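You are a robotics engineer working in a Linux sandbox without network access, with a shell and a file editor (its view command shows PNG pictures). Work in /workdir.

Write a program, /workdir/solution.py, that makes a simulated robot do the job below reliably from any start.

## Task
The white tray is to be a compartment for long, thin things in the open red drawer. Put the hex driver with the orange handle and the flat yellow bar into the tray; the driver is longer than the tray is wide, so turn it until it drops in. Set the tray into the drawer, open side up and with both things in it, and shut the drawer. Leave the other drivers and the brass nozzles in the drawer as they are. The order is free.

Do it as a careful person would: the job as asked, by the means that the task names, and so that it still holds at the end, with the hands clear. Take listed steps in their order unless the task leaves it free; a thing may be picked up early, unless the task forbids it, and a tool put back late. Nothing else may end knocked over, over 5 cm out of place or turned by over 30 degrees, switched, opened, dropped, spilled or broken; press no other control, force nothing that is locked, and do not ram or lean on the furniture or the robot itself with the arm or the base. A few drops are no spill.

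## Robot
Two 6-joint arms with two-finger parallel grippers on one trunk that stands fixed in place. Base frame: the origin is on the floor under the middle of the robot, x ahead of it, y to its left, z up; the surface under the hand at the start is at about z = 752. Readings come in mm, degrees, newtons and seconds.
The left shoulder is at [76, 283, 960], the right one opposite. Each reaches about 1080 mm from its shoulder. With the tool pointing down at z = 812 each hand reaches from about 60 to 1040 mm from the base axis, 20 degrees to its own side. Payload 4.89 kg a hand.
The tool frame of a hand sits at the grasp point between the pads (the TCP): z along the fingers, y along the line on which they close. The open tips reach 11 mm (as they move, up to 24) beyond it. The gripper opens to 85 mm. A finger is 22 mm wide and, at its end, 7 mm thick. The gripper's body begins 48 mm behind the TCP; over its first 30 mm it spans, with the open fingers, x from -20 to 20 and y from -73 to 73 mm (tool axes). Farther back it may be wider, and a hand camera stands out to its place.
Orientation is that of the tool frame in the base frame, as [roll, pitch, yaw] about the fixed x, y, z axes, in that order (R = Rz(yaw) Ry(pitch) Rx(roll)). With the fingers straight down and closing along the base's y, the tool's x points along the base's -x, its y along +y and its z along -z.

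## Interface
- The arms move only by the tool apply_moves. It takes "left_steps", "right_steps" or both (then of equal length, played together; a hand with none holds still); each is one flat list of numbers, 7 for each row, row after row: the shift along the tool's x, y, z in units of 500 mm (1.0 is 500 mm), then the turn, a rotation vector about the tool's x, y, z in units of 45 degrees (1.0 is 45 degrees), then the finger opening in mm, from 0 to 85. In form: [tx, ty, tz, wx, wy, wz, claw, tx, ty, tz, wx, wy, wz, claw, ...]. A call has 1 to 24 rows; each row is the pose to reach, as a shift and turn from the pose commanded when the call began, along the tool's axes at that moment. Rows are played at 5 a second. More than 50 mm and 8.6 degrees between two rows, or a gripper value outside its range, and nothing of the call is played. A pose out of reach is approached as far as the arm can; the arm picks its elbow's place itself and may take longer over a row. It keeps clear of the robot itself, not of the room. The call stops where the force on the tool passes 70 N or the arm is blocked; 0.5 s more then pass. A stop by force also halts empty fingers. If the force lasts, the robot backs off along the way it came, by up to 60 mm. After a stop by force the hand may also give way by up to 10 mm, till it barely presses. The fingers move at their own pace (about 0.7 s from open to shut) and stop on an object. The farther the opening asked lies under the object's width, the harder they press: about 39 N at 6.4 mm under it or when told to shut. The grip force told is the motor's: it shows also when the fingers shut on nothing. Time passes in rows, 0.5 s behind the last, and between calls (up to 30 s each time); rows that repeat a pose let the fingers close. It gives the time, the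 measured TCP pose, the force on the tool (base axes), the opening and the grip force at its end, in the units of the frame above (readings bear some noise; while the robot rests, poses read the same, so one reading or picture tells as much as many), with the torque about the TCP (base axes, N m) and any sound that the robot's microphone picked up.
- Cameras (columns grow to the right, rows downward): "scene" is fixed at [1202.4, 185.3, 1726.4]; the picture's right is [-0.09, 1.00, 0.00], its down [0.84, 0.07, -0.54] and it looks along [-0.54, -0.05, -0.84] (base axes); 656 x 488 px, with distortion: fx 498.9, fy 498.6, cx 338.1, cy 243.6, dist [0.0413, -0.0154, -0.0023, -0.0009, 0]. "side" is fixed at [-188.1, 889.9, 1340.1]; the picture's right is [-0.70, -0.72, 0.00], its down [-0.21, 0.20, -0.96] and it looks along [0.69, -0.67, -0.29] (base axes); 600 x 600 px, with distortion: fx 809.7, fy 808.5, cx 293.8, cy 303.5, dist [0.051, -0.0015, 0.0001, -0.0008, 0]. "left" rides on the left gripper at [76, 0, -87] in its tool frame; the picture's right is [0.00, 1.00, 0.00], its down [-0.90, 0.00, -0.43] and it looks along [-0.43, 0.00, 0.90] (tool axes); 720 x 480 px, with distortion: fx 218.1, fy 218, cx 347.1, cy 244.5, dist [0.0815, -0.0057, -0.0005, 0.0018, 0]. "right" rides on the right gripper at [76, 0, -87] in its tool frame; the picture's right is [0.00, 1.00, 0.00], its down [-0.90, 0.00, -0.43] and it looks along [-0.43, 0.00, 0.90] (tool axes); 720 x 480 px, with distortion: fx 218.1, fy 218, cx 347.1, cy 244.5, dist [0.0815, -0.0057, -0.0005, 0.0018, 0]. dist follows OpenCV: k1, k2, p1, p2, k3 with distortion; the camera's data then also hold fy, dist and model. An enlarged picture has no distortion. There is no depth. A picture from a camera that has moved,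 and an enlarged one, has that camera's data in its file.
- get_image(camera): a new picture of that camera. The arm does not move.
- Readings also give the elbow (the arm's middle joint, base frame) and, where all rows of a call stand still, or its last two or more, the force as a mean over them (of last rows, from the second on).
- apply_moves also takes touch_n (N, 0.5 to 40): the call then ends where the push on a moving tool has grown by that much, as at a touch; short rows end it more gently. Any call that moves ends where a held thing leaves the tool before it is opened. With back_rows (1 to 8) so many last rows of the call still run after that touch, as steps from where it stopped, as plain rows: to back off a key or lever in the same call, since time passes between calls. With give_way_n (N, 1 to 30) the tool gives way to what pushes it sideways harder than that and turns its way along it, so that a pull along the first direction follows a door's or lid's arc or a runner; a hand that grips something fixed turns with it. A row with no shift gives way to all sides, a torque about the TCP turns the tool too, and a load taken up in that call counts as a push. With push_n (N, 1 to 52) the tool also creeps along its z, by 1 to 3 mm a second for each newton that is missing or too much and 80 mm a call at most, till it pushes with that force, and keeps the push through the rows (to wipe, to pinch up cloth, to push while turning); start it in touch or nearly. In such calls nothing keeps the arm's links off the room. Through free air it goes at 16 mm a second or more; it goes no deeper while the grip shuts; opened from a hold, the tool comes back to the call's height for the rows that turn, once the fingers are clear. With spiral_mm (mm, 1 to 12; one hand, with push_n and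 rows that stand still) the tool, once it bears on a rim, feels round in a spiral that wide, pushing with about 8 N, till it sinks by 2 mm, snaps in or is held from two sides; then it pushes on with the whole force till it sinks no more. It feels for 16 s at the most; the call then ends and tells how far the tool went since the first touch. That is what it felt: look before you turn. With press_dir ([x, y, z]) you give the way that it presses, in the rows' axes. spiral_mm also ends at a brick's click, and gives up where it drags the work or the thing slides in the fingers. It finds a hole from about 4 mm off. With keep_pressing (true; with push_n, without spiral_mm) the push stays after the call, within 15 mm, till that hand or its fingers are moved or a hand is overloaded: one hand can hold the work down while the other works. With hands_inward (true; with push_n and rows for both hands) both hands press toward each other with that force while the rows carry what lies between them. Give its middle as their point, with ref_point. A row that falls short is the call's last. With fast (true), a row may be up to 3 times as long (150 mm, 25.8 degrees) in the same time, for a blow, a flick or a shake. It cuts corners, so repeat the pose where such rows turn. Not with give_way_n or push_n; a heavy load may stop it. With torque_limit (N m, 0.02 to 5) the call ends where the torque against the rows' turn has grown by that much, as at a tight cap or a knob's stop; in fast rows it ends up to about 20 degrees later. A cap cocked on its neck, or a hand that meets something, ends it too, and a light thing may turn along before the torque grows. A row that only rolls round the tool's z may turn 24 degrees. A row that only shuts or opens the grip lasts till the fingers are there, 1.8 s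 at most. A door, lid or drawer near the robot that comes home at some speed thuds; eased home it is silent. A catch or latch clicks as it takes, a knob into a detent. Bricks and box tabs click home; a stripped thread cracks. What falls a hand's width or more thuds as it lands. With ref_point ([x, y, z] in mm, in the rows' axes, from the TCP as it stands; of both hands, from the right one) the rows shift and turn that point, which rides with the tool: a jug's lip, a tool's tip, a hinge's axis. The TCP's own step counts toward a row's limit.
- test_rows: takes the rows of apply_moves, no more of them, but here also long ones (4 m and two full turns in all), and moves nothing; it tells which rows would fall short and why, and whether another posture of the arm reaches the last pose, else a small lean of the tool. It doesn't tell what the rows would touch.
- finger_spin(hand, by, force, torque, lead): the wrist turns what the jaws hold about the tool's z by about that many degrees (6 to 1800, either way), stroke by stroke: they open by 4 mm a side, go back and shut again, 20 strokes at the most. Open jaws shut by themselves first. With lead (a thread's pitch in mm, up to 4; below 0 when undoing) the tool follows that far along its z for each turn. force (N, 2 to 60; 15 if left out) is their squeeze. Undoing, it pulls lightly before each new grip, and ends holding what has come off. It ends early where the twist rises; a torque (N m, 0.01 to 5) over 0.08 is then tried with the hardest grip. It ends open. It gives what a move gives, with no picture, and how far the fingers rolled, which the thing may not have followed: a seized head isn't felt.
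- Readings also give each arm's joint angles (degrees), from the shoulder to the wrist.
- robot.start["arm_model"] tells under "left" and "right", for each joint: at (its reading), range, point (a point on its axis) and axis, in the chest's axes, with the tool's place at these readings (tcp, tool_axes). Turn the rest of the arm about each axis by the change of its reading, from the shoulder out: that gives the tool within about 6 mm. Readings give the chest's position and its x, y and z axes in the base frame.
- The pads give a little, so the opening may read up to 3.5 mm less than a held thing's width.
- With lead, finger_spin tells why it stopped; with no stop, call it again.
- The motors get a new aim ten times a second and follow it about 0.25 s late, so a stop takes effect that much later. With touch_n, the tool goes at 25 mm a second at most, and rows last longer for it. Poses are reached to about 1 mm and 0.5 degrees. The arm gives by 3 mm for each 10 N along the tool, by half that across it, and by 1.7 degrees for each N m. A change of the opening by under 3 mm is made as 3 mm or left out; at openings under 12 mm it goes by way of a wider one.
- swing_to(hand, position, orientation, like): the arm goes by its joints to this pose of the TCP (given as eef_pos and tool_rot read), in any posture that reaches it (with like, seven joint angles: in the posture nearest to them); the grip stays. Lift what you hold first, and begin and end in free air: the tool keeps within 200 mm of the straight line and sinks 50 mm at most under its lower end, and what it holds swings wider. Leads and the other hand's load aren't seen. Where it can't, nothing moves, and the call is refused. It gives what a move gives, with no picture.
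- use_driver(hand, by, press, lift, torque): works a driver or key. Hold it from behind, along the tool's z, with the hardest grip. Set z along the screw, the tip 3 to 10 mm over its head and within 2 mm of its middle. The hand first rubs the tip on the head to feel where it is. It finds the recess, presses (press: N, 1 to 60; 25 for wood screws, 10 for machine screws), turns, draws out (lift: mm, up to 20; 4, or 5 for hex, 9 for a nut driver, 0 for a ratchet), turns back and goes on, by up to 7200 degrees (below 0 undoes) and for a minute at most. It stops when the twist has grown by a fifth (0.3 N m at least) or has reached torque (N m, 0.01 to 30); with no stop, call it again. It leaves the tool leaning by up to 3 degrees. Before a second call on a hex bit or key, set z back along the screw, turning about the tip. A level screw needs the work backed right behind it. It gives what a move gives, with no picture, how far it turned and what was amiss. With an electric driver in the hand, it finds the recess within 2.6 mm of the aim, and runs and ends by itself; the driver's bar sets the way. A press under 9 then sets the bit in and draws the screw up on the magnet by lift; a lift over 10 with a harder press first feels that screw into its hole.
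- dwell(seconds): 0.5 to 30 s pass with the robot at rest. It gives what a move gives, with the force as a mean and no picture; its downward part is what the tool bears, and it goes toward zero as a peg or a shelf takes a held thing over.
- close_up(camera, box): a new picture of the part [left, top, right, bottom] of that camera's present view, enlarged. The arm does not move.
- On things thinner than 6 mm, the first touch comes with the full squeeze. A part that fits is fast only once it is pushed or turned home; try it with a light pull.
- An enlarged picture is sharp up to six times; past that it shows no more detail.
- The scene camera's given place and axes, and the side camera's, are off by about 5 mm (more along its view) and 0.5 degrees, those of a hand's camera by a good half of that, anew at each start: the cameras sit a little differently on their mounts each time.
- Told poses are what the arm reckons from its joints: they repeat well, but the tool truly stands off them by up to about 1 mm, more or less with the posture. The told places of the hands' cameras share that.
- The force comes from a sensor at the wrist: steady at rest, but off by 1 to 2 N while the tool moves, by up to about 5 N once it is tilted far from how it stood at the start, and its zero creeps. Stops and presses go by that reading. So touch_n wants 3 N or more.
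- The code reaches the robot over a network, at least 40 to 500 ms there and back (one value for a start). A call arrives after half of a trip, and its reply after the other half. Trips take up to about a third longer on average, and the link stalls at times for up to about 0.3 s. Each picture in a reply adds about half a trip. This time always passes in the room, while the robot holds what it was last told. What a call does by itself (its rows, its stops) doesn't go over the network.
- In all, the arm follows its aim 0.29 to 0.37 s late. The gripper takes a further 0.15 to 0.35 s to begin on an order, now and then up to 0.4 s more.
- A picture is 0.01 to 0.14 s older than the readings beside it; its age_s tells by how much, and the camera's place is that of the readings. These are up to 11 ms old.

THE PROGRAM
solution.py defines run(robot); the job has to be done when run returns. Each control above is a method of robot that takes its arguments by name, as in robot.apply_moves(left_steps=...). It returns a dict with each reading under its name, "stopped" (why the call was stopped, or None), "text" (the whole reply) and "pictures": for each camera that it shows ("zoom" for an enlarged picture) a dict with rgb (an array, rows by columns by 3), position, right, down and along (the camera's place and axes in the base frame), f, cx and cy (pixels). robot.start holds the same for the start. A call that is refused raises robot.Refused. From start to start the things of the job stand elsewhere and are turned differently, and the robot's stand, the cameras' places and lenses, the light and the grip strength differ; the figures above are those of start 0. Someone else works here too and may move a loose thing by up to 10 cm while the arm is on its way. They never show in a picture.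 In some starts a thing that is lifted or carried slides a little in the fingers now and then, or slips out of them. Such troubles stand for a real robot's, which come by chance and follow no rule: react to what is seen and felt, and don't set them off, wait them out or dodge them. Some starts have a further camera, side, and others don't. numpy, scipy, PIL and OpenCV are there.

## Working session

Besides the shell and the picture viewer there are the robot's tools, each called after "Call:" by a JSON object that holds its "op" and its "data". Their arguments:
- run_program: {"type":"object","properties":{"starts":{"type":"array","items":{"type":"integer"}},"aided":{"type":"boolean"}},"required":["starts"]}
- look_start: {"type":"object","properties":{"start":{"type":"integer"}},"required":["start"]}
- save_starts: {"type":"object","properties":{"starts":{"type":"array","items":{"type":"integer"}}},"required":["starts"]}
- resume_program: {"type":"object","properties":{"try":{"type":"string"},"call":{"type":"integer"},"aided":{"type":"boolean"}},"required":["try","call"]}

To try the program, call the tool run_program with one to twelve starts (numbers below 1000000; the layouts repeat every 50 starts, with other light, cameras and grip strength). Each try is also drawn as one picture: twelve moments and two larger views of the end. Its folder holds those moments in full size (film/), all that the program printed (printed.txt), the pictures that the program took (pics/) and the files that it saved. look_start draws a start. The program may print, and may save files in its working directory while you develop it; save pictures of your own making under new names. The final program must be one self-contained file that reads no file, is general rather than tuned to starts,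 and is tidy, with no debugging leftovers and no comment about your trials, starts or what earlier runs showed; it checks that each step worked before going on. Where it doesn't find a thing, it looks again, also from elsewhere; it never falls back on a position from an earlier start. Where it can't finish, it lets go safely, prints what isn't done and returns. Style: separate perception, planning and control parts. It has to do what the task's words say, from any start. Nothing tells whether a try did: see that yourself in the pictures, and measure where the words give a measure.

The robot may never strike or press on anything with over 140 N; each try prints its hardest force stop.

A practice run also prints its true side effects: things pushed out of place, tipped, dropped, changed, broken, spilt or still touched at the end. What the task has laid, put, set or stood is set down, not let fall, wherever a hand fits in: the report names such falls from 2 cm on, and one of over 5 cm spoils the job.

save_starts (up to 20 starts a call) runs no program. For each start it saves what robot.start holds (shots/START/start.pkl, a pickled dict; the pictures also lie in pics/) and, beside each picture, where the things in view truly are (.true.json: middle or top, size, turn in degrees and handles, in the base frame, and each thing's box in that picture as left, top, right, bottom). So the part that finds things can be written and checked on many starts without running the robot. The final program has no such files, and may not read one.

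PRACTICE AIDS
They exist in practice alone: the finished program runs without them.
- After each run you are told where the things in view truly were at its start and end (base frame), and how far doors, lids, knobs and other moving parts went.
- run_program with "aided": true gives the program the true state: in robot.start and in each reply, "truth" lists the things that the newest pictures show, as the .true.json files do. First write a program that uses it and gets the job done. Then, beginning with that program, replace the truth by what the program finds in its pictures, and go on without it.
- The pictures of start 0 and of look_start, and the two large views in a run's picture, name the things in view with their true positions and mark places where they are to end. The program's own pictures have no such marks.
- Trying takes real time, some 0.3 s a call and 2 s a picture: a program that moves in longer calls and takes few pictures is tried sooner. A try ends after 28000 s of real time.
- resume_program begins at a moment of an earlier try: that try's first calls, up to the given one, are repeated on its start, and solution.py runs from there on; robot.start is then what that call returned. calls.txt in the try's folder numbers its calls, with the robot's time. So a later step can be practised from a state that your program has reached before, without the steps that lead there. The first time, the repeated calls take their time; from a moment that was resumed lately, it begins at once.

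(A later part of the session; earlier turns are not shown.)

```bash
cd /workdir; cat src/20_plan.py
```

```text
# ======================================================================================
# Planning: reach and clearance
# ======================================================================================

FAR = 40.0           # clearances are told up to this
CARRY_HEIGHT = 36.0  # under a carried thing: it clears the tray's rim and the clutter
DRAG_HEIGHT = 3.0    # for a thing taken off its balance, which is drawn along the top
APPROACH = 60.0      # the last stretch to a grasp, along the fingers
PUSH_RUN_UP = 22.0   # before the fingers meet the drawer's front
TIP_GAP = 1.5        # between the finger tips and what the thing lies on


def thing_points(kind):
    """Points along the outer edges of a thing, in its frame."""
    points = []
    for box in kind.parts:
        xs, ys = (np.linspace(low, high, int((high - low) / 16) + 2) for low, high in (box[0:2], box[2:4]))
        points += [(x, y, z) for x in xs for y in ys for z in box[4:6]
                   if x in box[0:2] or y in box[2:4]]
    return np.unique(np.array(points), axis=0)


class Room:
    """The obstacles, each a box with a margin for how well its place is known."""

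    def __init__(self, world, without=()):
        self.boxes = [(np.eye(4), box, 10.0) for box in TRUNK]
        if world.bench is not None:
            self.boxes += [(world.bench, BENCH_SLAB, 0.0)]
            self.boxes += [(world.bench, box, 0.0) for box in BENCH_BODY]
            self.boxes += [(world.bench, box, 6.0) for box in PRINTER]
            self.boxes += [(world.drawer, box, 0.0) for box in (DRAWER_FRONT, *DRAWER_BOX)]
        self.boxes += [(pose, box, 3.0) for pose, box in world.clutter + world.contents]
        self.boxes += [(pose, box, 1.0) for kind, pose in world.things.items() if kind not in without
                       for box in kind.parts]

    def clearance(self, points, radii=0.0, floor=-np.inf):
        """The least gap for each set of spheres; what ends at or under `floor` is left out."""
        points = np.asarray(points, np.float32)
        radii = np.asarray(radii, np.float32)
        least = np.full(len(points), FAR)
        if not len(points):
            return least
        low, high = points.min(1) - radii.max() - FAR, points.max(1) + radii.max() + FAR
        for pose, box, margin in self.boxes:
            ends = transform(pose, corners(box))
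            if ends[:, 2].max() <= floor + 0.5:
                continue
            near = np.flatnonzero(np.all((low < ends.max(0)) & (high > ends.min(0)), 1))
            if len(near):
                middle, half = ends.mean(0).astype(np.float32), np.float32(np.diff(box)[::2] / 2)
                beyond = np.abs((points[near] - middle) @ np.float32(pose[:3, :3])) - half
                gap = np.linalg.norm(np.maximum(beyond, 0), axis=-1) + np.minimum(beyond.max(-1), 0)
                least[near] = np.minimum(least[near], (gap - radii).min(1) - margin)
        return least

    def check(self, arm, poses, opening, floor=-np.inf, carried=None):
        """Clearance and joint reserve for tool poses; out of reach, the clearance is -FAR.
        The tips may come down to `floor`.  `carried` holds points in the tool's frame."""
        spare, _, links = arm.solve(poses)
        clear = np.full(len(poses), -FAR)
        ok = np.flatnonzero(spare > 0)
        centres, radii = hand_spheres(np.broadcast_to(opening, len(poses))[ok].astype(float))
        centres = transform(poses[ok], centres)
        above = (centres[..., 2] - radii).min(1) - np.broadcast_to(floor, len(poses))[ok]
        gaps = [self.clearance(centres, radii, np.max(floor)), self.clearance(links[ok], Arm.RADII),
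                np.where(above > 0, FAR, above)]
        if carried is not None:
            gaps.append(self.clearance(transform(poses[ok], carried), floor=np.max(floor)))
        clear[ok] = np.min(gaps, 0)
        return clear, spare


def strain(clear, spare):
    """The cost of being close to obstacles and to the ends of the arm's range."""
    return 1.5 * np.maximum(12 - clear, 0) + 0.6 * np.maximum(15 - spare, 0)


# ======================================================================================
# Planning: paths
# ======================================================================================

def line(a, b, winding=0):
    """Closely spaced poses on the straight way; the turn about the vertical comes apart
    from the rest, so that what is held level at both ends stays level."""
    spin = wrap(yaw_of(b) - yaw_of(a)) + 360 * winding
    rest = Rotation.from_matrix((turn("z", -spin) @ b)[:3, :3] @ a[:3, :3].T).as_rotvec()
    count = int(max(distance(a, b) / 8, (abs(spin) + np.degrees(np.linalg.norm(rest))) / 2.5)) + 2
    share = np.linspace(0, 1, count)[:, None]
    poses = turn("z", spin * share[:, 0])
    poses[:, :3, :3] = poses[:, :3, :3] @ Rotation.from_rotvec(rest * share).as_matrix() @ a[:3, :3]
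    poses[:, :3, 3] = a[:3, 3] + (b - a)[:3, 3] * share
    return poses


def straight_way(room, arm, a, b, opening, wanted, floor=-np.inf, carried=None):
    """The straight way, turning whichever way the wrist allows, if it keeps the wanted
    clearance or at least what its ends have.  Else None."""
    short = wrap(yaw_of(b) - yaw_of(a))
    for winding in (0, -np.sign(short)):
        poses = line(a, b, winding)
        spare, roll, _ = arm.solve(poses)
        if spare.min() > min(0, spare[0] - 1) and np.abs(np.diff(roll)).max() < 90:
            clear = room.check(arm, poses[spare > 0], opening, floor, carried)[0]
            if len(clear) and clear.min() >= min(wanted, clear[0] - 1, clear[-1] - 1):
                return poses
    return None


def plan_path(room, arm, start, goal, opening, carried=None):
    """Poses from start to goal, by as few and short detours as will do; None if none does."""
    nodes = [start, goal]
    for end in (start, goal):
        back = np.append((arm.base - end[:3, 3])[:2], 0)
        back /= np.linalg.norm(back)
        attitudes = [end] if carried is not None else [end, levelled(end, end[2, 3]) @ TOOL_DOWN]
        for pose, up, away in itertools.product(attitudes, (0, 50, 160), (0, 70, 180)):
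            nodes.append(frame(*(back * away + [0, 0, up])) @ pose)
    nodes += [frame(*goal[:2, 3], start[2, 3]) @ frame(*-goal[:3, 3]) @ goal,
              frame(*start[:2, 3], goal[2, 3]) @ frame(*-start[:3, 3]) @ start]
    nodes = np.array(nodes)
    usable = room.check(arm, nodes, opening, carried=carried)[0] > 10
    usable[:2] = True
    nodes = nodes[usable]
    length = distance(nodes[:, None], nodes[None]) + 1.5 * angle_between(nodes[:, None], nodes[None]) + 40
    queue, done = [(length[0, 1], 0.0, 0, 0)], {}
    while queue and 1 not in done:
        _, cost, node, parent = heapq.heappop(queue)
        if node in done:
            continue
        way = nodes[:1] if node == 0 else straight_way(room, arm, nodes[parent], nodes[node], opening, 10.0,
                                                       carried=carried)
        if way is not None:
            done[node] = way if node == 0 else np.concatenate([done[parent], way[1:]])
            for other in set(range(len(nodes))) - set(done):
                total = cost + length[node, other]
                heapq.heappush(queue, (total + length[other, 1], total, other, node))
    return done.get(1)


def plan_look(room, arm, camera_in_tool, target, reach, now, opening, avoid=()):
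    """A tool pose that brings the target into the free part of the hand camera's picture,
    from about `reach` away and as steeply as may be, and not as in the poses to avoid."""
    yaw, lean, away = grid(np.arange(-150, 151, 15), np.arange(-10, 41, 10), (reach, 0.8 * reach))
    poses = frame(yaw=yaw) @ TOOL_DOWN @ turn("y", -lean)
    cameras = poses @ camera_in_tool
    sight = cameras[:, :3, :3] @ [0.0, -np.sin(np.radians(19)), np.cos(np.radians(19))]
    poses[:, :3, 3] = target - away[:, None] * sight - cameras[:, :3, 3]
    clear, spare = room.check(arm, poses, opening)
    cost = np.degrees(np.arccos(-sight[:, 2])) + 0.1 * np.abs(yaw) + 0.04 * angle_between(poses, now)
    cost += 50 * (1 - away / reach) + strain(clear - 20, spare)
    for other in avoid:
        cost += np.maximum(90 - angle_between(poses, other), 0)
    cost[clear < 15] = np.inf
    return poses[np.argmin(cost)] if np.isfinite(cost.min()) else None


# ======================================================================================
# Planning: grasps and places
# ======================================================================================

@dataclass
class Grasp:
    hand: str
    kind: Kind
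    tool: np.ndarray   # the tool in the thing's frame, as the fingers come down
    held: np.ndarray   # the same once they have shut, which squares the thing up
    floor: float       # what lies under the tips, over the thing's foot
    opening: float
    balanced: bool     # the thing hangs level from this grasp
    cost: float

    def pick_pose(self, world):
        return world.things[self.kind] @ self.tool

    def hover_pose(self, world):
        return self.pick_pose(world) @ frame(z=-APPROACH)

    def lift_height(self):
        return CARRY_HEIGHT if self.balanced else DRAG_HEIGHT


def release_opening(kind):
    return max(kind.thickness + 8, 14.0)


def riders(world, kind):
    """The thing and what moves with it."""
    return (kind, *world.load()) if kind is TRAY else (kind,)


def grasp_table(kind, plain):
    """Ways to take a thing, in its frame.  The fingers may lean along it, stand askew to
    it and cant a little sideways; `plain` keeps to the nearly upright, square ones."""
    leans = (0, -12, 12) if plain else (0, -12, 12, -24, 24, -35, 35, -45, 45, -55, 55)
    skews, cants = ((0,), (0,)) if plain else ((0, -12, 12, -24, 24), (0, -10, 10))
    site, flip, lean, skew, cant, slack = grid(range(len(kind.sites)), (0, 180), leans, skews, cants, (9.0, 4.5))
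    x, y, floor, direction = np.array(kind.sites, float)[site.astype(int)].T
    slope, height = np.radians(np.abs(lean)), kind.extent[5] - floor
    footprint = 2 * FINGER_HALF_WIDTH / np.cos(slope) + height * np.tan(slope)
    opening = kind.thickness / np.cos(np.radians(skew)) + footprint * np.tan(np.radians(np.abs(skew))) + 2 * slack
    opening = np.maximum(opening + height * np.tan(np.radians(np.abs(cant))), 13.0)
    attitude = TOOL_DOWN @ turn("y", lean) @ turn("x", cant)
    low_corner = FINGER_HALF_WIDTH * np.abs(attitude[:, 2, 0]) + (opening / 2 + FINGER_TIP) * np.abs(attitude[:, 2, 1])
    tips = frame(9 * attitude[:, 0, 2], 0, floor + TIP_GAP + low_corner)
    tool, held = (frame(x, y, 0, direction + flip + angle) @ tips @ attitude @ frame(z=-tip_reach(kind.thickness))
                  for angle in (skew, 0))
    offset = np.abs(np.where(direction == 0, x - kind.balance, 30 + np.abs(y)))
    balanced = (offset < 16) & (cant == 0)
    if kind is TRAY:
        balanced &= np.abs(lean) < 25
    cost = (0.5 * np.abs(lean) + 1.2 * np.abs(skew) + 2.5 * np.abs(cant) + 0.5 * offset + 1.5 * (9 - slack))
    keep = balanced if plain else slice(None)
    return tool[keep], held[keep], floor[keep], opening[keep], balanced[keep], cost[keep]


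def find_grasps(world, arms, kind, plain=False):
    """The grasps that an arm can reach and come down to, cheapest first."""
    pose = world.things[kind]
    tool, held, floor, opening, balanced, cost = grasp_table(kind, plain)
    room, others = Room(world), Room(world, without=riders(world, kind))
    beside = Room(world, without=(kind,))
    squared = pose @ tool @ inverse(held)
    points = thing_points(kind)
    squeeze = min(0.0, others.clearance(transform(pose, points)[None], floor=pose[2, 3])[0] - 2)
    grasps = []
    for hand, arm in arms.items():
        lifted = frame(z=np.where(balanced, CARRY_HEIGHT, DRAG_HEIGHT)) @ pose @ tool
        stages = [(beside, pose @ tool), (beside, lifted), (room, pose @ tool @ frame(z=-APPROACH)),
                  (beside, pose @ tool @ frame(z=-APPROACH / 3))]
        ok = np.flatnonzero(np.min([arm.solve(poses)[0] for _, poses in stages], 0) > 0)
        clear, spare = np.full(len(ok), FAR), np.full(len(ok), np.inf)
        for obstacles, poses in stages:
            stage = obstacles.check(arm, poses[ok], opening[ok], pose[2, 3] + floor[0])
            clear, spare = np.minimum(clear, stage[0]), np.minimum(spare, stage[1])
            ok, clear, spare = (values[clear > 0] for values in (ok, clear, spare))
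        free = others.clearance(transform(squared[ok], points), floor=pose[2, 3]) > squeeze
        rises = others.clearance(transform(frame(z=CARRY_HEIGHT) @ squared[ok], points)) > 0
        grasps += [Grasp(hand, kind, tool[i], held[i], floor[i], opening[i], bool(balanced[i] and up), cost[i] + extra)
                   for i, extra, up in zip(ok[free], strain(clear, spare)[free], rises[free])]
    return sorted(grasps, key=lambda grasp: grasp.cost)


def still_fits(world, arm, grasp):
    """Whether a grasp holds good after the things have been seen anew."""
    poses = np.array([grasp.pick_pose(world), frame(z=grasp.lift_height()) @ grasp.pick_pose(world),
                      grasp.pick_pose(world) @ frame(z=-APPROACH / 3), grasp.hover_pose(world)])
    floor = world.things[grasp.kind][2, 3] + grasp.floor
    return Room(world, without=(grasp.kind,)).check(arm, poses, grasp.opening, floor)[0].min() > -1.0


def rate_places(world, arm, kind, held, places):
    """The cost of setting the held thing down at each pose and drawing the hand back."""
    room = Room(world, without=riders(world, kind))
    floor = places[:, 2, 3].min() + (TRAY_FLOOR if kind is TRAY else 0.0)
    tools = places @ held
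    cost = np.zeros(len(places))
    for poses in (tools, frame(z=CARRY_HEIGHT) @ tools, tools @ frame(z=-APPROACH)):
        ok = np.flatnonzero(np.isfinite(cost))
        clear, spare = room.check(arm, poses[ok], release_opening(kind), floor)
        cost[ok] = np.where(clear > 0, np.maximum(cost[ok], strain(clear, spare)), np.inf)
    return cost


def lanes_in_tray(world, kind):
    """Poses along the tray's length, and their costs: beside the other tool's lane, and
    leaving a strip along each long wall for the finger that will lift the tray."""
    lane = 17.0 if kind is DRIVER else 25.0
    y, x, yaw = grid([side * (lane + more) for side in (-1, 1) for more in (0, 3, -4, 6, -10, 11)],
                     (0,) if kind is DRIVER else (0, -14, 14), (0, 180))
    places = levelled(world.things[TRAY], world.things[TRAY][2, 3]) @ frame(x, y, TRAY_FLOOR, yaw)
    others = Room(world, without=(kind, TRAY))
    free = others.clearance(transform(places, thing_points(kind)), floor=places[0, 2, 3]) > 3
    return places[free], (2.0 * np.abs(np.abs(y) - lane) + 0.3 * np.abs(x))[free]


def spots_in_drawer(world):
    """Tray poses on the drawer's floor with the most room around them, and their costs."""
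    inside = (inverse(world.drawer) @ world.bench)[0, 3]
    x, y, yaw = grid(np.arange(DRAWER_INSIDE[0] + 62, inside - 62, 5), np.arange(-185, 186, 8), np.arange(-90, 90, 6))
    places = world.drawer @ frame(x, y, DRAWER_FLOOR, yaw)
    room = np.full(len(places), FAR)
    obstacles = [transform(pose, [(a, b, 0) for a in np.linspace(*box[0:2], 9) for b in box[2:4]])
                 for pose, box in world.contents]
    obstacles += [transform(pose, thing_points(kind)) for kind, pose in world.things.items()
                  if kind in world.loose_tools() and not world.on_bench(kind)]
    for points in obstacles:
        beyond = np.abs(transform(inverse(places), points)[..., :2]) - TRAY.extent[1:4:2]
        room = np.minimum(room, (np.linalg.norm(np.maximum(beyond, 0), axis=-1)).min(1))
    ends = transform(frame(x, y, 0, yaw), corners(TRAY.extent))
    room = np.min([room, ends[..., 0].min(1) - DRAWER_INSIDE[0], inside - ends[..., 0].max(1),
                   DRAWER_INSIDE[3] - np.abs(ends[..., 1]).max(1)], 0)
    best = [i for i in np.argsort(-room)[:40] if room[i] > 4]
    return (np.concatenate([places[best], places[best] @ turn("z", 180)]), np.tile(2 * (FAR - room[best]), 2))


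def best_place(world, arm, kind, held, goals, now):
    """The cheapest of the goals (poses and costs) for a thing that is held at `now`."""
    places, cost = goals
    if not len(places):
        return None, np.inf
    turning = np.abs(arm.solve(places @ held)[1] - arm.solve(now[None])[1])
    cost = cost + rate_places(world, arm, kind, held, places) + 0.04 * turning
    return (places[np.argmin(cost)], cost.min()) if np.isfinite(cost.min()) else (None, np.inf)


def distinct(grasps, count):
    """The cheapest grasps of each hand, skipping those that hold a thing the same way."""
    chosen = {hand: {} for hand in HANDS}
    for grasp in grasps:
        if len(chosen[grasp.hand]) < count:
            key = (*np.round(grasp.held[:3, :3], 1).ravel(), *np.round(grasp.held[:2, 3] / 40))
            chosen[grasp.hand].setdefault(key, grasp)
    return sorted((grasp for of_hand in chosen.values() for grasp in of_hand.values()), key=lambda grasp: grasp.cost)


def plan_transfer(world, arms, grasps, goals):
    """The cheapest balanced grasp from which one of the goals can be reached, or None."""
    best, least = None, np.inf
    for grasp in distinct([grasp for grasp in grasps if grasp.balanced], 14):
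        if grasp.cost >= least:
            break
        cost = best_place(world, arms[grasp.hand], grasp.kind, grasp.held, goals, grasp.pick_pose(world))[1]
        if grasp.cost + cost < least:
            best, least = grasp, grasp.cost + cost
    return best


def free_spots(world, kind):
    """Poses on the bench with room around them, and their costs, the nearest first."""
    now = world.things[kind]
    x, y, spin = grid(np.arange(40, 380, 20), np.arange(-380, 481, 25), (0, -25, 25, -50, 50, -90, 90))
    places = world.bench @ frame(x, y, BENCH_TOP)
    places[:, :3, :3] = turn("z", yaw_of(now) + spin)[:, :3, :3]
    points = transform(places, thing_points(kind)[::2])
    room = Room(world, without=riders(world, kind)).clearance(points, floor=BENCH_TOP)
    room = np.minimum(room, transform(inverse(world.bench), points)[..., 0].min(1) + 10)
    cost = 0.15 * distance(places, now) + 0.2 * np.abs(spin) + 1.5 * np.maximum(32 - room, 0)
    order = [i for i in np.argsort(cost) if room[i] > 15]
    return places[order], cost[order]


def moved(world, kind, place):
    """The world after the thing, with all that rides on it, has been set at the place."""
    shift = place @ inverse(world.things[kind])
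    return world.with_things({rider: shift @ world.things[rider] for rider in riders(world, kind)})


def plan_carry(world, arm, grasp, held, now, place):
    """The way of the tool from `now`, with the thing in hand, to above its place."""
    room = Room(world, without=riders(world, grasp.kind))
    carried = transform(inverse(held), thing_points(grasp.kind))
    above = frame(z=grasp.lift_height()) @ place @ held
    if grasp.balanced:
        return plan_path(room, arm, now, above, grasp.kind.thickness, carried)
    return straight_way(room, arm, now, above, grasp.kind.thickness, 2.0, place[2, 3], carried)


def plan_relay(world, arms, grasps, serves, quick):
    """A grasp and a free spot on the bench to bring the thing to, where `serves` holds.
    `quick` weeds out spots at little cost.  None if there is no such pair."""
    kind = grasps[0].kind
    places, costs = free_spots(world, kind)
    keep = quick(places)
    places, costs = places[keep], costs[keep]
    grasps = distinct(grasps, 12)
    reach = [arms[grasp.hand].solve(frame(z=grasp.lift_height()) @ places @ grasp.held)[0] > 0 for grasp in grasps]
    pairs = sorted((costs[i] + grasp.cost + (0 if grasp.balanced else 15), i, g)
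                   for g, grasp in enumerate(grasps) for i in np.flatnonzero(reach[g])[:150])
    verdicts = {}
    for _, i, g in pairs[:600]:
        grasp, arm = grasps[g], arms[grasps[g].hand]
        if not verdicts.get(i, True) or np.isinf(rate_places(world, arm, kind, grasp.held, places[i:i + 1])[0]):
            continue
        lifted = frame(z=grasp.lift_height()) @ grasp.pick_pose(world)
        if plan_carry(world, arm, grasp, grasp.held, lifted, places[i]) is None:
            continue
        verdicts[i] = serves(moved(world, kind, places[i]))
        if verdicts[i]:
            return grasp, places[i]
    return None


# ======================================================================================
# Planning: what to move next
# ======================================================================================

@dataclass
class Move:
    """Take a thing by this grasp and bring it into the tray or the drawer, or to a spot."""
    grasp: Grasp
    goal: str
    spot: np.ndarray = None

    def goals(self, world, chosen=None):
        """The poses that will do and their costs, which favour the one chosen before."""
        if self.goal == "bench":
            return self.spot[None], np.zeros(1)
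        places, cost = lanes_in_tray(world, self.grasp.kind) if self.goal == "tray" else spots_in_drawer(world)
        if chosen is not None:
            cost = cost + np.minimum(2 * distance(places, chosen) + angle_between(places, chosen), 25)
        return places, cost


def reached_upright(arm, places, reserve=8.0):
    """Whether the arm gets its fingers straight down over the middle of each pose."""
    poses = frame(z=30 + CARRY_HEIGHT) @ places @ TOOL_DOWN
    return np.maximum(arm.solve(poses)[0], arm.solve(poses @ turn("z", 90))[0]) > reserve


def plain_grasps(kind, hands):
    tool, held, floor, opening, balanced, cost = grasp_table(kind, plain=True)
    return [Grasp(hand, kind, tool[i], held[i], floor[i], opening[i], True, cost[i])
            for hand in hands for i in np.argsort(cost)]


def tray_serves(world, arms, drawer_spots, tool_grasps):
    """Whether the tray can be filled where it stands, and be lifted into the drawer then."""
    for kind, grasps in tool_grasps.items():
        lanes = lanes_in_tray(world, kind)
        if plan_transfer(world, arms, grasps, lanes) is None:
            hands = {grasp.hand for grasp in grasps} or HANDS
            if plan_transfer(world, arms, plain_grasps(kind, hands), lanes) is None:
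                return False
    return plan_transfer(world, arms, find_grasps(world, arms, TRAY, plain=True), drawer_spots) is not None


def plan_tray_relay(world, arms, drawer_spots, tool_grasps):
    grasps = find_grasps(world, arms, TRAY)
    if not grasps:
        return None
    needed = [{grasp.hand for grasp in of_tool} or HANDS for of_tool in tool_grasps.values()] + [HANDS]
    for reserve in (8.0, -12.9):
        def quick(places):
            reached = {hand: reached_upright(arms[hand], places, reserve) for hand in HANDS}
            return np.all([np.any([reached[hand] for hand in hands], 0) for hands in needed], 0)
        relay = plan_relay(world, arms, grasps, lambda after: tray_serves(after, arms, drawer_spots, tool_grasps), quick)
        if relay:
            return Move(relay[0], "bench", relay[1])
    return None


def plan_tool_relay(world, arms, grasps):
    kind = grasps[0].kind
    lanes = lanes_in_tray(world, kind)
    hands = [hand for hand in HANDS if plan_transfer(world, arms, plain_grasps(kind, [hand]), lanes)]

    def serves(after):
        return plan_transfer(after, arms, find_grasps(after, arms, kind, plain=True), lanes) is not None

    def quick(places):
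        return np.any([reached_upright(arms[hand], places) for hand in hands or HANDS], 0)

    relay = plan_relay(world, arms, grasps, serves, quick)
    return relay and Move(relay[0], "bench", relay[1])


def plan_move(world, arms):
    """The next thing to move: first the tray within reach, then the tools into it, by way
    of a handier spot if need be, and then the tray into the drawer.  None if nothing can be."""
    tool_grasps = {kind: find_grasps(world, arms, kind) for kind in world.loose_tools()}
    if not world.tray_stowed():
        drawer_spots = spots_in_drawer(world)
        if world.on_bench(TRAY) and not tray_serves(world, arms, drawer_spots, tool_grasps):
            move = plan_tray_relay(world, arms, drawer_spots, tool_grasps)
            if move:
                return move
        if not tool_grasps:
            grasp = plan_transfer(world, arms, find_grasps(world, arms, TRAY), drawer_spots)
            return grasp and Move(grasp, "drawer")
    for kind, grasps in tool_grasps.items():
        grasp = plan_transfer(world, arms, grasps, lanes_in_tray(world, kind))
        if grasp:
            return Move(grasp, "tray")
    for grasps in tool_grasps.values():
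        move = grasps and plan_tool_relay(world, arms, grasps)
        if move:
            return move
    return None


def plan_push(world, arms):
    """The hand to shut the drawer with, and its pose in the drawer's frame as the shut
    fingers touch the front.  None if neither hand gets all the way."""
    y, lean, yaw = grid(np.arange(-150, 151, 30), (22, 30, 14), (0, -20, 20))
    pushes = frame(0, y, DRAWER_FRONT[5] - 32, yaw) @ TOOL_DOWN @ turn("y", -lean) @ frame(z=-tip_reach(0))
    tips = corners((-FINGER_HALF_WIDTH, FINGER_HALF_WIDTH, -FINGER_TIP, FINGER_TIP, tip_reach(0), tip_reach(0)))
    pushes[:, 0, 3] -= transform(pushes, tips)[..., 0].max(1)
    costs = []
    for arm in arms.values():
        cost = 0.05 * np.abs(y) + 0.3 * np.abs(lean - 22) + 0.2 * np.abs(yaw)
        for travel in np.linspace(0, world.drawer_gap(), 4):
            drawer = world.drawer @ frame(travel)
            room = Room(replace(world, drawer=drawer, things={}, contents=[]))
            clear, spare = room.check(arm, drawer @ frame(-PUSH_RUN_UP) @ pushes, 0.0)
            touching = room.check(arm, drawer @ frame(-4) @ pushes, 0.0)
            cost = cost + np.where(np.minimum(clear, touching[0]) > 2, strain(clear, spare), np.inf)
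        costs.append(cost)
    hand, index = np.unravel_index(np.argmin(costs), np.shape(costs))
    return (list(arms)[hand], pushes[index]) if np.isfinite(np.min(costs)) else None
```

```bash
cd /workdir; cat src/30_control.py src/40_job.py; cat dev/spy.py
```

```text
# ======================================================================================
# Control
# ======================================================================================

class Body:
    """The robot's moves and senses, with its latest readings."""
    MOST_ROWS = 24

    def __init__(self, robot):
        self.robot = robot
        self.reading = robot.start
        self.opening = {hand: WIDE_OPEN for hand in HANDS}   # as last asked for

    def pose(self, hand):
        pose = frame(*self.reading[f"{hand}_eef_pos"])
        pose[:3, :3] = Rotation.from_euler("xyz", self.reading[f"{hand}_tool_rot"], degrees=True).as_matrix()
        return pose

    def gap(self, hand):
        return self.reading[f"{hand}_finger_gap"]

    def force(self, hand):
        return np.array(self.reading[f"{hand}_contact_force"])

    def play(self, hand, poses, **options):
        """One call, with a row for each pose.  Returns why it stopped, or None."""
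        steps = inverse(self.pose(hand)) @ np.asarray(poses)
        turns = Rotation.from_matrix(steps[:, :3, :3]).as_rotvec(degrees=True)
        rows = np.column_stack([steps[:, :3, 3] / 500, turns / 45, np.full(len(steps), self.opening[hand])])
        self.reading = self.robot.apply_moves(**{f"{hand}_steps": rows.ravel().tolist()}, **options)
        return self.reading["stopped"]

    def follow(self, hand, path, stride=45.0, **options):
        """Go along a path, by `stride` a row at most, easing in and out."""
        effort = np.maximum(distance(path[1:], path[:-1]) / stride,
                            angle_between(path[1:], path[:-1]) / min(6.5, stride / 4))
        done = np.concatenate([[0], np.cumsum(effort)])
        for leg in np.array_split(np.arange(1, len(path)), int(done[-1] / (self.MOST_ROWS - 3)) + 1):
            first, last = done[leg[0] - 1], done[leg[-1]]
            weights = np.ones(min(int(np.ceil(last - first)) + 1, self.MOST_ROWS))
            weights[[0, -1]] = 0.5
            marks = np.interp(first + (last - first) * np.cumsum(weights) / weights.sum(), done, range(len(path)))
            stopped = self.play(hand, [self.between(path, mark) for mark in marks], **options)
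            if stopped:
                return stopped
        return None

    @staticmethod
    def between(path, mark):
        index = min(int(mark), len(path) - 2)
        step, part = inverse(path[index]) @ path[index + 1], frame()
        part[:3, 3] = step[:3, 3] * (mark - index)
        part[:3, :3] = Rotation.from_rotvec(Rotation.from_matrix(step[:3, :3]).as_rotvec() * (mark - index)).as_matrix()
        return path[index] @ part

    def go(self, hand, goal, stride=30.0, **options):
        return self.follow(hand, line(self.pose(hand), goal), stride, **options)

    def set_fingers(self, hand, opening):
        """Open or shut the fingers where the hand is; gives the gap they come to."""
        self.opening[hand] = float(np.clip(opening, 0, WIDE_OPEN))
        self.play(hand, [self.pose(hand)] * 2)
        return self.gap(hand)


class Eyes:
    """Takes pictures; the hands' cameras are corrected by what they see of the fingers."""

    def __init__(self, body, arms):
        self.body, self.arms = body, arms
        self.cameras = {name: Camera(picture) for name, picture in body.robot.start["pictures"].items()}
        self.mounts = {hand: inverse(body.pose(hand)) @ self.cameras[hand].pose for hand in HANDS}
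        self.shifts = {hand: np.zeros(3) for hand in HANDS}

    def view(self, name):
        return self.prepare(name, self.body.robot.get_image(camera=name)["pictures"][name], whole=True)

    def close_up(self, hand, points):
        camera = self.cameras[hand]
        camera.pose = self.body.pose(hand) @ self.mounts[hand]
        reply = self.body.robot.close_up(camera=hand, box=camera.box_around(points))
        return self.prepare(hand, reply["pictures"]["zoom"], whole=False)

    def prepare(self, name, picture, whole):
        view = View(picture)
        if name in HANDS:
            tool, gap = self.body.pose(name), self.body.gap(name)
            shift = camera_shift(view, tool, gap) if whole and gap > WIDE_OPEN - 5 else None
            self.shifts[name] = self.shifts[name] if shift is None else shift
            view.pose[:3, 3] += tool[:3, :3] @ self.shifts[name]
        for hand, arm in self.arms.items():
            tool = self.body.pose(hand)
            centres, radii = hand_spheres(np.array(self.body.gap(hand)))
            view.spheres += (*zip(transform(tool, centres), radii), *zip(arm.solve(tool[None])[2][0], Arm.RADII))
        return view


# ======================================================================================
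# The job
# ======================================================================================

class Job:
    MOST_SETBACKS = 12
    MOST_MOVES = 24
    OVERVIEWS = ((190, 250), (170, -130))                         # on the bench
    FURTHER_VIEWS = ((330, 60), (110, 480), (110, -400), (60, 60))

    def __init__(self, robot):
        self.body = Body(robot)
        self.arms = {hand: Arm(robot.start, hand) for hand in HANDS}
        self.eyes = Eyes(self.body, self.arms)
        self.world = World()
        self.looks = []   # poses from which the hands have looked in vain
        self.shut = False

    def run(self):
        setbacks = 0
        for _ in range(self.MOST_MOVES):
            try:
                self.step()
            except Setback as setback:
                print(f"Setback: {setback}.")
                setbacks += 1
                if setbacks > self.MOST_SETBACKS:
                    raise Stuck("too many steps have failed") from setback
                self.let_go()
            if self.shut:
                return
        raise Stuck("too many moves were needed")

    def step(self):
        if self.world.bench is None:
            self.survey()
        for kind in (TRAY, *TOOLS):
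            if kind not in self.world.things:
                self.locate(kind)
        if self.world.tray_stowed() and not self.world.loose_tools():
            self.shut_drawer()
            return
        move = plan_move(self.world, self.arms)
        if move is None:
            self.looks += [self.body.pose(hand) for hand in HANDS]
            self.survey_bench()
            raise Setback("no way was found to take the next thing")
        self.take(move.grasp)
        self.deliver(move)

    def unfinished(self):
        """What is not known to be done."""
        world = self.world
        left = [f"the {kind.name} is not in the tray" for kind in world.loose_tools()]
        left += [] if TRAY in world.things and world.tray_stowed() else ["the tray is not in the drawer"]
        return left + ([] if self.shut else ["the drawer is not shut"])

    # ---- Moving through free air ----

    def travel(self, hand, goal, opening):
        body = self.body
        path = plan_path(Room(self.world), self.arms[hand], body.pose(hand), goal, max(opening, body.gap(hand)))
        if path is None:
            raise Setback(f"the {hand} hand has no free way")
        body.opening[hand] = opening
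        self.arrive(hand, path, 45.0)

    def arrive(self, hand, path, stride):
        stopped = self.body.follow(hand, path, stride)
        if stopped or distance(self.body.pose(hand), path[-1]) > 6:
            raise Setback(f"the {hand} hand did not get through ({stopped or 'out of reach'})")

    def park(self, hand):
        goal = frame(340, 600 * self.arms[hand].side, 1150) @ TOOL_DOWN
        if distance(self.body.pose(hand), goal) > 30:
            self.travel(hand, goal, WIDE_OPEN)

    def make_way(self, hand):
        self.park(HANDS[1 - HANDS.index(hand)])

    # ---- Looking ----

    def look_at(self, target, reach):
        """Bring a hand's camera over a point, the nearer hand if it can; gives that hand."""
        def farness(hand):
            return np.linalg.norm(self.arms[hand].base - target) + 0.3 * distance(self.body.pose(hand), frame(*target))

        for hand in sorted(HANDS, key=farness):
            goal = plan_look(Room(self.world), self.arms[hand], self.eyes.mounts[hand], target, reach,
                             self.body.pose(hand), WIDE_OPEN, self.looks)
            if goal is not None:
                self.make_way(hand)
                self.travel(hand, goal, WIDE_OPEN)
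                return hand
        return None

    def survey(self):
        """Find the drawer and the bench, roughly at first, and then all that lies about."""
        views = [self.eyes.prepare(name, picture, whole=True)
                 for name, picture in self.body.robot.start["pictures"].items()]
        for x in (None, 380, 480):
            if x is not None:
                for hand, arm in self.arms.items():
                    self.travel(hand, frame(x, 200 * arm.side, 1200) @ TOOL_DOWN, WIDE_OPEN)
                views = [self.eyes.view(name) for name in self.eyes.cameras]
            if self.place_furniture(views):
                break
        else:
            raise Stuck("the open drawer was not found")
        self.survey_drawer()
        self.survey_bench()

    def place_furniture(self, views):
        drawer = find_drawer(views)
        bench = None if drawer is None else find_bench(views, drawer)
        if bench is not None:
            self.world.drawer, self.world.bench = drawer, bench
        return bench is not None

    def survey_drawer(self):
        world = self.world
        hand = self.look_at(transform(world.drawer, [(0.5 * world.drawer_gap(), 0, DRAWER_FLOOR + 60)])[0], 440)
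        view = hand and self.eyes.view(hand)
        if not view or not self.place_furniture([view]):
            raise Setback("the drawer does not show from above")
        world.contents = find_contents(view, world)

    def survey_bench(self):
        world, views, grains = self.world, [], {}
        for x, y in self.OVERVIEWS:
            hand = self.look_at(transform(world.bench, [(x, y, BENCH_TOP)])[0], 380)
            if hand is None:
                continue
            views.append(self.eyes.view(hand))
            for kind in (TRAY, *TOOLS):
                seen = search(views[-1], world, kind)
                grain = seen and np.linalg.norm(seen.pose[:3, 3] - views[-1].position) / seen.share
                if seen and grain < grains.get(kind, np.inf):
                    world.things[kind], grains[kind] = seen.pose, grain
                    self.refresh(self.close_up(hand, [kind]), [kind], known_way=False)
        for kind in (TRAY, *TOOLS):
            if kind not in world.things:
                self.locate(kind)
        world.clutter = find_clutter(views, world)

    def locate(self, kind):
        """Search for a thing: where any camera glimpses it, and then everywhere."""
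        world = self.world
        glimpses = (search(self.eyes.view(name), world, kind) for name in self.eyes.cameras)
        sweep = [*transform(world.bench, [(x, y, BENCH_TOP) for x, y in self.OVERVIEWS + self.FURTHER_VIEWS]),
                 *transform(world.drawer, [(world.drawer_gap() / 2, y, DRAWER_FLOOR) for y in (120, -120)])]
        for target in itertools.chain((seen.pose[:3, 3] for seen in glimpses if seen), sweep, sweep):
            hand = self.look_at(target, 270)
            seen = hand and search(self.eyes.view(hand), world, kind)
            if seen and np.linalg.norm(seen.pose[:3, 3] - target) > 90:
                hand = self.look_at(seen.pose[:3, 3], 270) or hand
                seen = search(self.eyes.view(hand), world, kind) or seen
            if seen:
                world.things[kind] = seen.pose
                self.refresh(self.close_up(hand, [kind]), [kind], known_way=False)
                self.looks.clear()
                return
            self.looks += [self.body.pose(hand)] if hand else []
        raise Stuck(f"the {kind.name} was not found")

    def close_up(self, hand, kinds):
        return self.eyes.close_up(hand, np.concatenate([
            transform(self.world.things[kind], corners(grown(kind.extent, 18))) for kind in kinds]))

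    def refresh(self, view, kinds, known_way=True):
        """Bring the things up to date with a view; gives those that were not where expected."""
        missed = []
        for kind in kinds:
            seen = settle(view, self.world, kind, self.world.things[kind], known_way)
            if seen and seen.share > 0.35:
                self.world.things[kind] = seen.pose
            else:
                missed.append(kind)
        return missed

    def inspect(self, hand, kinds, view=None):
        """Look closely at things.  Those that have gone are searched for, or else forgotten."""
        missed = self.refresh(view or self.close_up(hand, kinds), kinds)
        if missed:
            view = self.eyes.view(hand)
            for kind in missed:
                seen = search(view, self.world, kind)
                self.world = self.world.with_things({kind: seen and seen.pose})
        lost = [kind.name for kind in kinds if kind not in self.world.things]
        if lost:
            raise Setback(f"the {' and the '.join(lost)} cannot be seen where expected")

    # ---- Handling ----

    def holds(self, hand, kind):
        return abs(self.body.gap(hand) - kind.thickness) < (1.8 if kind is TRAY else 3.6)

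    def take(self, grasp):
        """Come down on a thing, shut the fingers on it and lift it."""
        body, hand, kind = self.body, grasp.hand, grasp.kind
        self.make_way(hand)
        for _ in range(4):
            hover = grasp.hover_pose(self.world)
            self.travel(hand, hover, grasp.opening)
            self.inspect(hand, list(riders(self.world, kind)))
            if not still_fits(self.world, self.arms[hand], grasp):
                raise Setback(f"the {kind.name} cannot be taken as planned")
            if distance(hover, grasp.hover_pose(self.world)) < 15:
                break
        else:
            raise Setback(f"the {kind.name} does not stay put")
        pick = grasp.pick_pose(self.world)
        body.go(hand, pick @ frame(z=-0.65 * APPROACH))
        body.go(hand, pick, touch_n=6)
        if distance(body.pose(hand), pick) > 4:
            raise Setback(f"the fingers met something above the {kind.name}")
        body.set_fingers(hand, 0)
        if not self.holds(hand, kind):
            raise Setback(f"the fingers missed the {kind.name}")
        self.arrive(hand, line(body.pose(hand), frame(z=grasp.lift_height()) @ body.pose(hand)), 12.0)

    def check_hold(self, grasp, held, also=()):
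        """Make sure of the grip and measure it.  Gives the tool in the thing's frame, and the view."""
        hand, kind = grasp.hand, grasp.kind
        if not self.holds(hand, kind):
            raise Setback(f"the {kind.name} has slipped out of the fingers")
        tool = self.body.pose(hand)
        self.world = moved(self.world, kind, tool @ inverse(held))
        view = self.close_up(hand, [kind, *also])
        pose = see_in_hand(view, kind, self.world.things[kind])
        if pose is not None:
            self.world = moved(self.world, kind, pose)
        return inverse(self.world.things[kind]) @ tool, view

    def deliver(self, move):
        """Carry the held thing to its goal, set it down and look at the result."""
        grasp, body = move.grasp, self.body
        hand, kind, arm = grasp.hand, grasp.kind, self.arms[grasp.hand]
        held, _ = self.check_hold(grasp, grasp.held)
        place, tries = None, 0
        while tries < 6:
            tries += 1
            before, place = place, best_place(self.world, arm, kind, held, move.goals(self.world, place), body.pose(hand))[0]
            path = None if place is None else plan_carry(self.world, arm, grasp, held, body.pose(hand), place)
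            if path is None:
                raise Setback(f"the {kind.name} cannot be brought to its place")
            near = before is not None and distance(path[0], path[-1]) < 8 and angle_between(path[0], path[-1]) < 4
            self.arrive(hand, path, 30.0)
            if near and self.lower(hand, kind, place @ held):
                break
            held, view = self.check_hold(grasp, held, [TRAY] * (move.goal == "tray"))
            if move.goal == "tray":
                self.inspect(hand, [TRAY], view)
        else:
            raise Setback(f"the {kind.name} does not go down into its place")
        self.world = moved(self.world, kind, place)
        self.release(hand, release_opening(kind))
        self.inspect(hand, list(dict.fromkeys([TRAY] * (move.goal == "tray") + list(riders(self.world, kind)))))

    def lower(self, hand, kind, goal):
        """Set the held thing down by touch.  If it comes to rest too high, lift it again."""
        above = self.body.pose(hand)
        self.body.go(hand, frame(z=-10) @ goal, touch_n=4)
        if not self.holds(hand, kind):
            raise Setback(f"the {kind.name} has slipped out of the fingers")
        if self.body.pose(hand)[2, 3] < goal[2, 3] + 7:
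            return True
        self.body.go(hand, above, 12.0)
        return False

    def release(self, hand, opening):
        self.body.set_fingers(hand, opening)
        self.body.go(hand, self.body.pose(hand) @ frame(z=-APPROACH), 15.0)

    def let_go(self):
        """Set down whatever a hand holds, and get the fingers clear."""
        for hand in HANDS:
            if self.body.opening[hand] == 0 and self.body.gap(hand) > 1:
                self.body.go(hand, frame(z=-200) @ self.body.pose(hand), touch_n=4)
                self.release(hand, self.body.gap(hand) + 10)

    def shut_drawer(self):
        body, world = self.body, self.world
        plan = plan_push(world, self.arms)
        if plan is None:
            raise Stuck("neither hand can push the drawer home")
        hand, push = plan
        self.make_way(hand)
        start = world.drawer @ frame(-PUSH_RUN_UP) @ push
        self.travel(hand, frame(z=70) @ start, 0.0)
        self.arrive(hand, line(body.pose(hand), start), 20.0)
        gap = world.drawer_gap()
        for travel, stride, force in ((8, 2.0, 12), (gap - 14, 5.0, 12), (gap + 14, 1.0, 10)):
            stopped = body.follow(hand, line(body.pose(hand), world.drawer @ frame(travel) @ push), stride, touch_n=force)
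            if stopped:
                break
        travelled = (inverse(world.drawer) @ body.pose(hand) @ inverse(push))[0, 3]
        world.drawer = world.drawer @ frame(max(travelled, 0))
        body.go(hand, world.drawer @ frame(-2 * PUSH_RUN_UP) @ push, 15.0)
        if not stopped or gap - travelled > 9:
            raise Stuck(f"the drawer stopped {gap - travelled:.0f} mm short of home")
        self.shut = True


def run(robot):
    job = Job(robot)
    try:
        job.run()
    except (Stuck, robot.Refused) as trouble:
        job.let_go()
        print(f"Gave up: {trouble}. Not done: {'; '.join(job.unfinished())}.")
    else:
        print("Done: both things lie in the tray, the tray is in the drawer, and the drawer is shut.")
    for hand in HANDS:
        try:
            job.park(hand)
        except (Setback, robot.Refused) as trouble:
            print(f"Not parked: {trouble}.")


# ---- development only ----
import time as _time
np.set_printoptions(suppress=True, precision=1, linewidth=200)
_truth = {}
_names = {'sorting tray': TRAY, 'hex driver': DRIVER, 'test bar': BAR}
class _Spy:
    def __init__(s, robot): s._r = robot; s.n = 0; s.t = 0; s.keep(robot.start)
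    def keep(s, r):
        s.t = r.get('time_s', s.t)
        t = r.get('truth'); t = t['things'] if isinstance(t, dict) else t
        if t and r.get('pictures'):
            _truth.clear()
            for x in t:
                if x['name'] in _names: _truth.setdefault(_names[x['name']], []).append(x)
    def __getattr__(s, a):
        f = getattr(s._r, a)
        if a in ('start', 'Refused'): return f
        def g(**k):
            r = f(**k); s.n += 1; s.keep(r)
            if a == 'apply_moves':
                h = 'left' if 'left_steps' in k else 'right'
                ex = [l for l in r['text'].split('\n') if not l.startswith(('left', 'right', 'chest', 'time'))]
                if ex: print(f'   #{s.n} t{s.t} {h}', r[h + '_eef_pos'], 'F', r[h + '_contact_force'], 'gap', r[h + '_finger_gap'], [e[:110] for e in ex])
            return r
        return g
def _err(kind, pose):
    c = transform(pose, [(0, 0, kind.extent[5] / 2)])[0]
    o = f'{kind.name} {c} yaw {yaw_of(pose):.1f} tilt {tilt_of(pose):.1f}'
    if kind in _truth:
        x = min(_truth[kind], key=lambda x: np.linalg.norm(c - x['centre']))
        e = (c - x['centre']) @ pose[:3, :3]
        o += f"  ERR {e} yaw {wrap(yaw_of(pose) - x['yaw'], 360 if kind is DRIVER else 180):.1f} truetilt {x['tilt']}"
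    return o
def _wrapf(name, after):
    f = globals()[name]
    def g(*a, **k):
        r = f(*a, **k); after(r, *a, **k); return r
    globals()[name] = g
_depth = [0]
import pickle as _pk
_init = View.__init__
def _init2(s, picture): _init(s, picture); s.picture = picture
View.__init__ = _init2
_count = [0]
def _dump(what, view, world, kind, guess, r):
    _count[0] += 1
    W = None if world is None else dict(bench=world.bench, drawer=world.drawer, things={k.name: p for k, p in world.things.items()})
    pic = dict(view.picture); pic['rgb'] = cv2.imencode('.png', pic['rgb'])[1]
    _pk.dump(dict(what=what, pic=pic, pose=view.pose, spheres=view.spheres, world=W, kind=kind.name, guess=guess, ok=r is not None,
                  truth={k.name: v for k, v in _truth.items()}), open(f'd{_spy.n:03d}_{_count[0]:03d}_{what}_{kind.name}.pkl', 'wb'))
_wrapf('settle', lambda r, view, world, kind, guess, *a, **k: _depth[0] or _dump('settle', view, world, kind, guess, r))
_wrapf('see_in_hand', lambda r, view, kind, guess: _dump('hand', view, None, kind, guess, r))
_search = search
def search(view, world, kind):
    _depth[0] += 1; r = _search(view, world, kind); _depth[0] -= 1; _dump('search', view, world, kind, None, r)
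    print(f'   #{_spy.n} search', kind.name + ' none' if r is None else _err(kind, r.pose) + f' sc {r.score:.2f} sh {r.share:.2f}'); return r
_wrapf('settle', lambda r, view, world, kind, *a, **k: _depth[0] or print(f'   #{_spy.n} settle', kind.name + ' none' if r is None else _err(kind, r.pose) + f' sc {r.score:.2f} sh {r.share:.2f}'))
_wrapf('see_in_hand', lambda r, view, kind, guess: print(f'   #{_spy.n} in hand', kind.name + ' none' if r is None else _err(kind, r) + f' moved {(inverse(guess) @ r)[:3, 3]}'))
_wrapf('camera_shift', lambda r, *a: print(f'   #{_spy.n} shift', r))
_wrapf('find_drawer', lambda r, *a: print(f'   #{_spy.n} drawer', None if r is None else (r[:2, 3], round(float(yaw_of(r)), 2))))
_wrapf('find_bench', lambda r, *a: print(f'   #{_spy.n} bench', None if r is None else r[:2, 3]))
_wrapf('find_clutter', lambda r, v, w: print('   clutter', [(*(inverse(w.bench) @ p)[:2, 3].astype(int).tolist(), int(b[1]), int(b[3])) for p, b in r]))
_wrapf('find_contents', lambda r, v, w: print('   contents', [(*(inverse(w.drawer) @ p)[:2, 3].astype(int).tolist(), int(yaw_of(p)), int(b[1]), int(b[3])) for p, b in r]))
def _desc(m, *a):
    if not m: print('MOVE none'); return
    g = m.grasp
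    print(f"MOVE #{_spy.n} t{_spy.t} {g.hand} {g.kind.name} -> {m.goal} tilt {np.degrees(np.arccos(-g.tool[2, 2])):.0f} skew {angle_between(g.tool, g.held):.0f} cant {np.degrees(np.arcsin(g.tool[2, 1])):.0f} at {(g.tool @ frame(z=24))[:2, 3].round(0)} open {g.opening:.0f} bal {int(g.balanced)} cost {g.cost:.0f}")
_wrapf('plan_move', _desc)
_lower = Job.lower
def _lower2(s, hand, kind, goal):
    r = _lower(s, hand, kind, goal); print(f'   #{_spy.n} lower', r, (s.body.pose(hand) - goal)[:3, 3]); return r
Job.lower = _lower2
_run = run
def run(robot):
    global _spy
    _spy = _Spy(robot); t = _time.process_time(); _run(_spy); print('calls', _spy.n, 'time', _spy.t, 'cpu', round(_time.process_time() - t))
```

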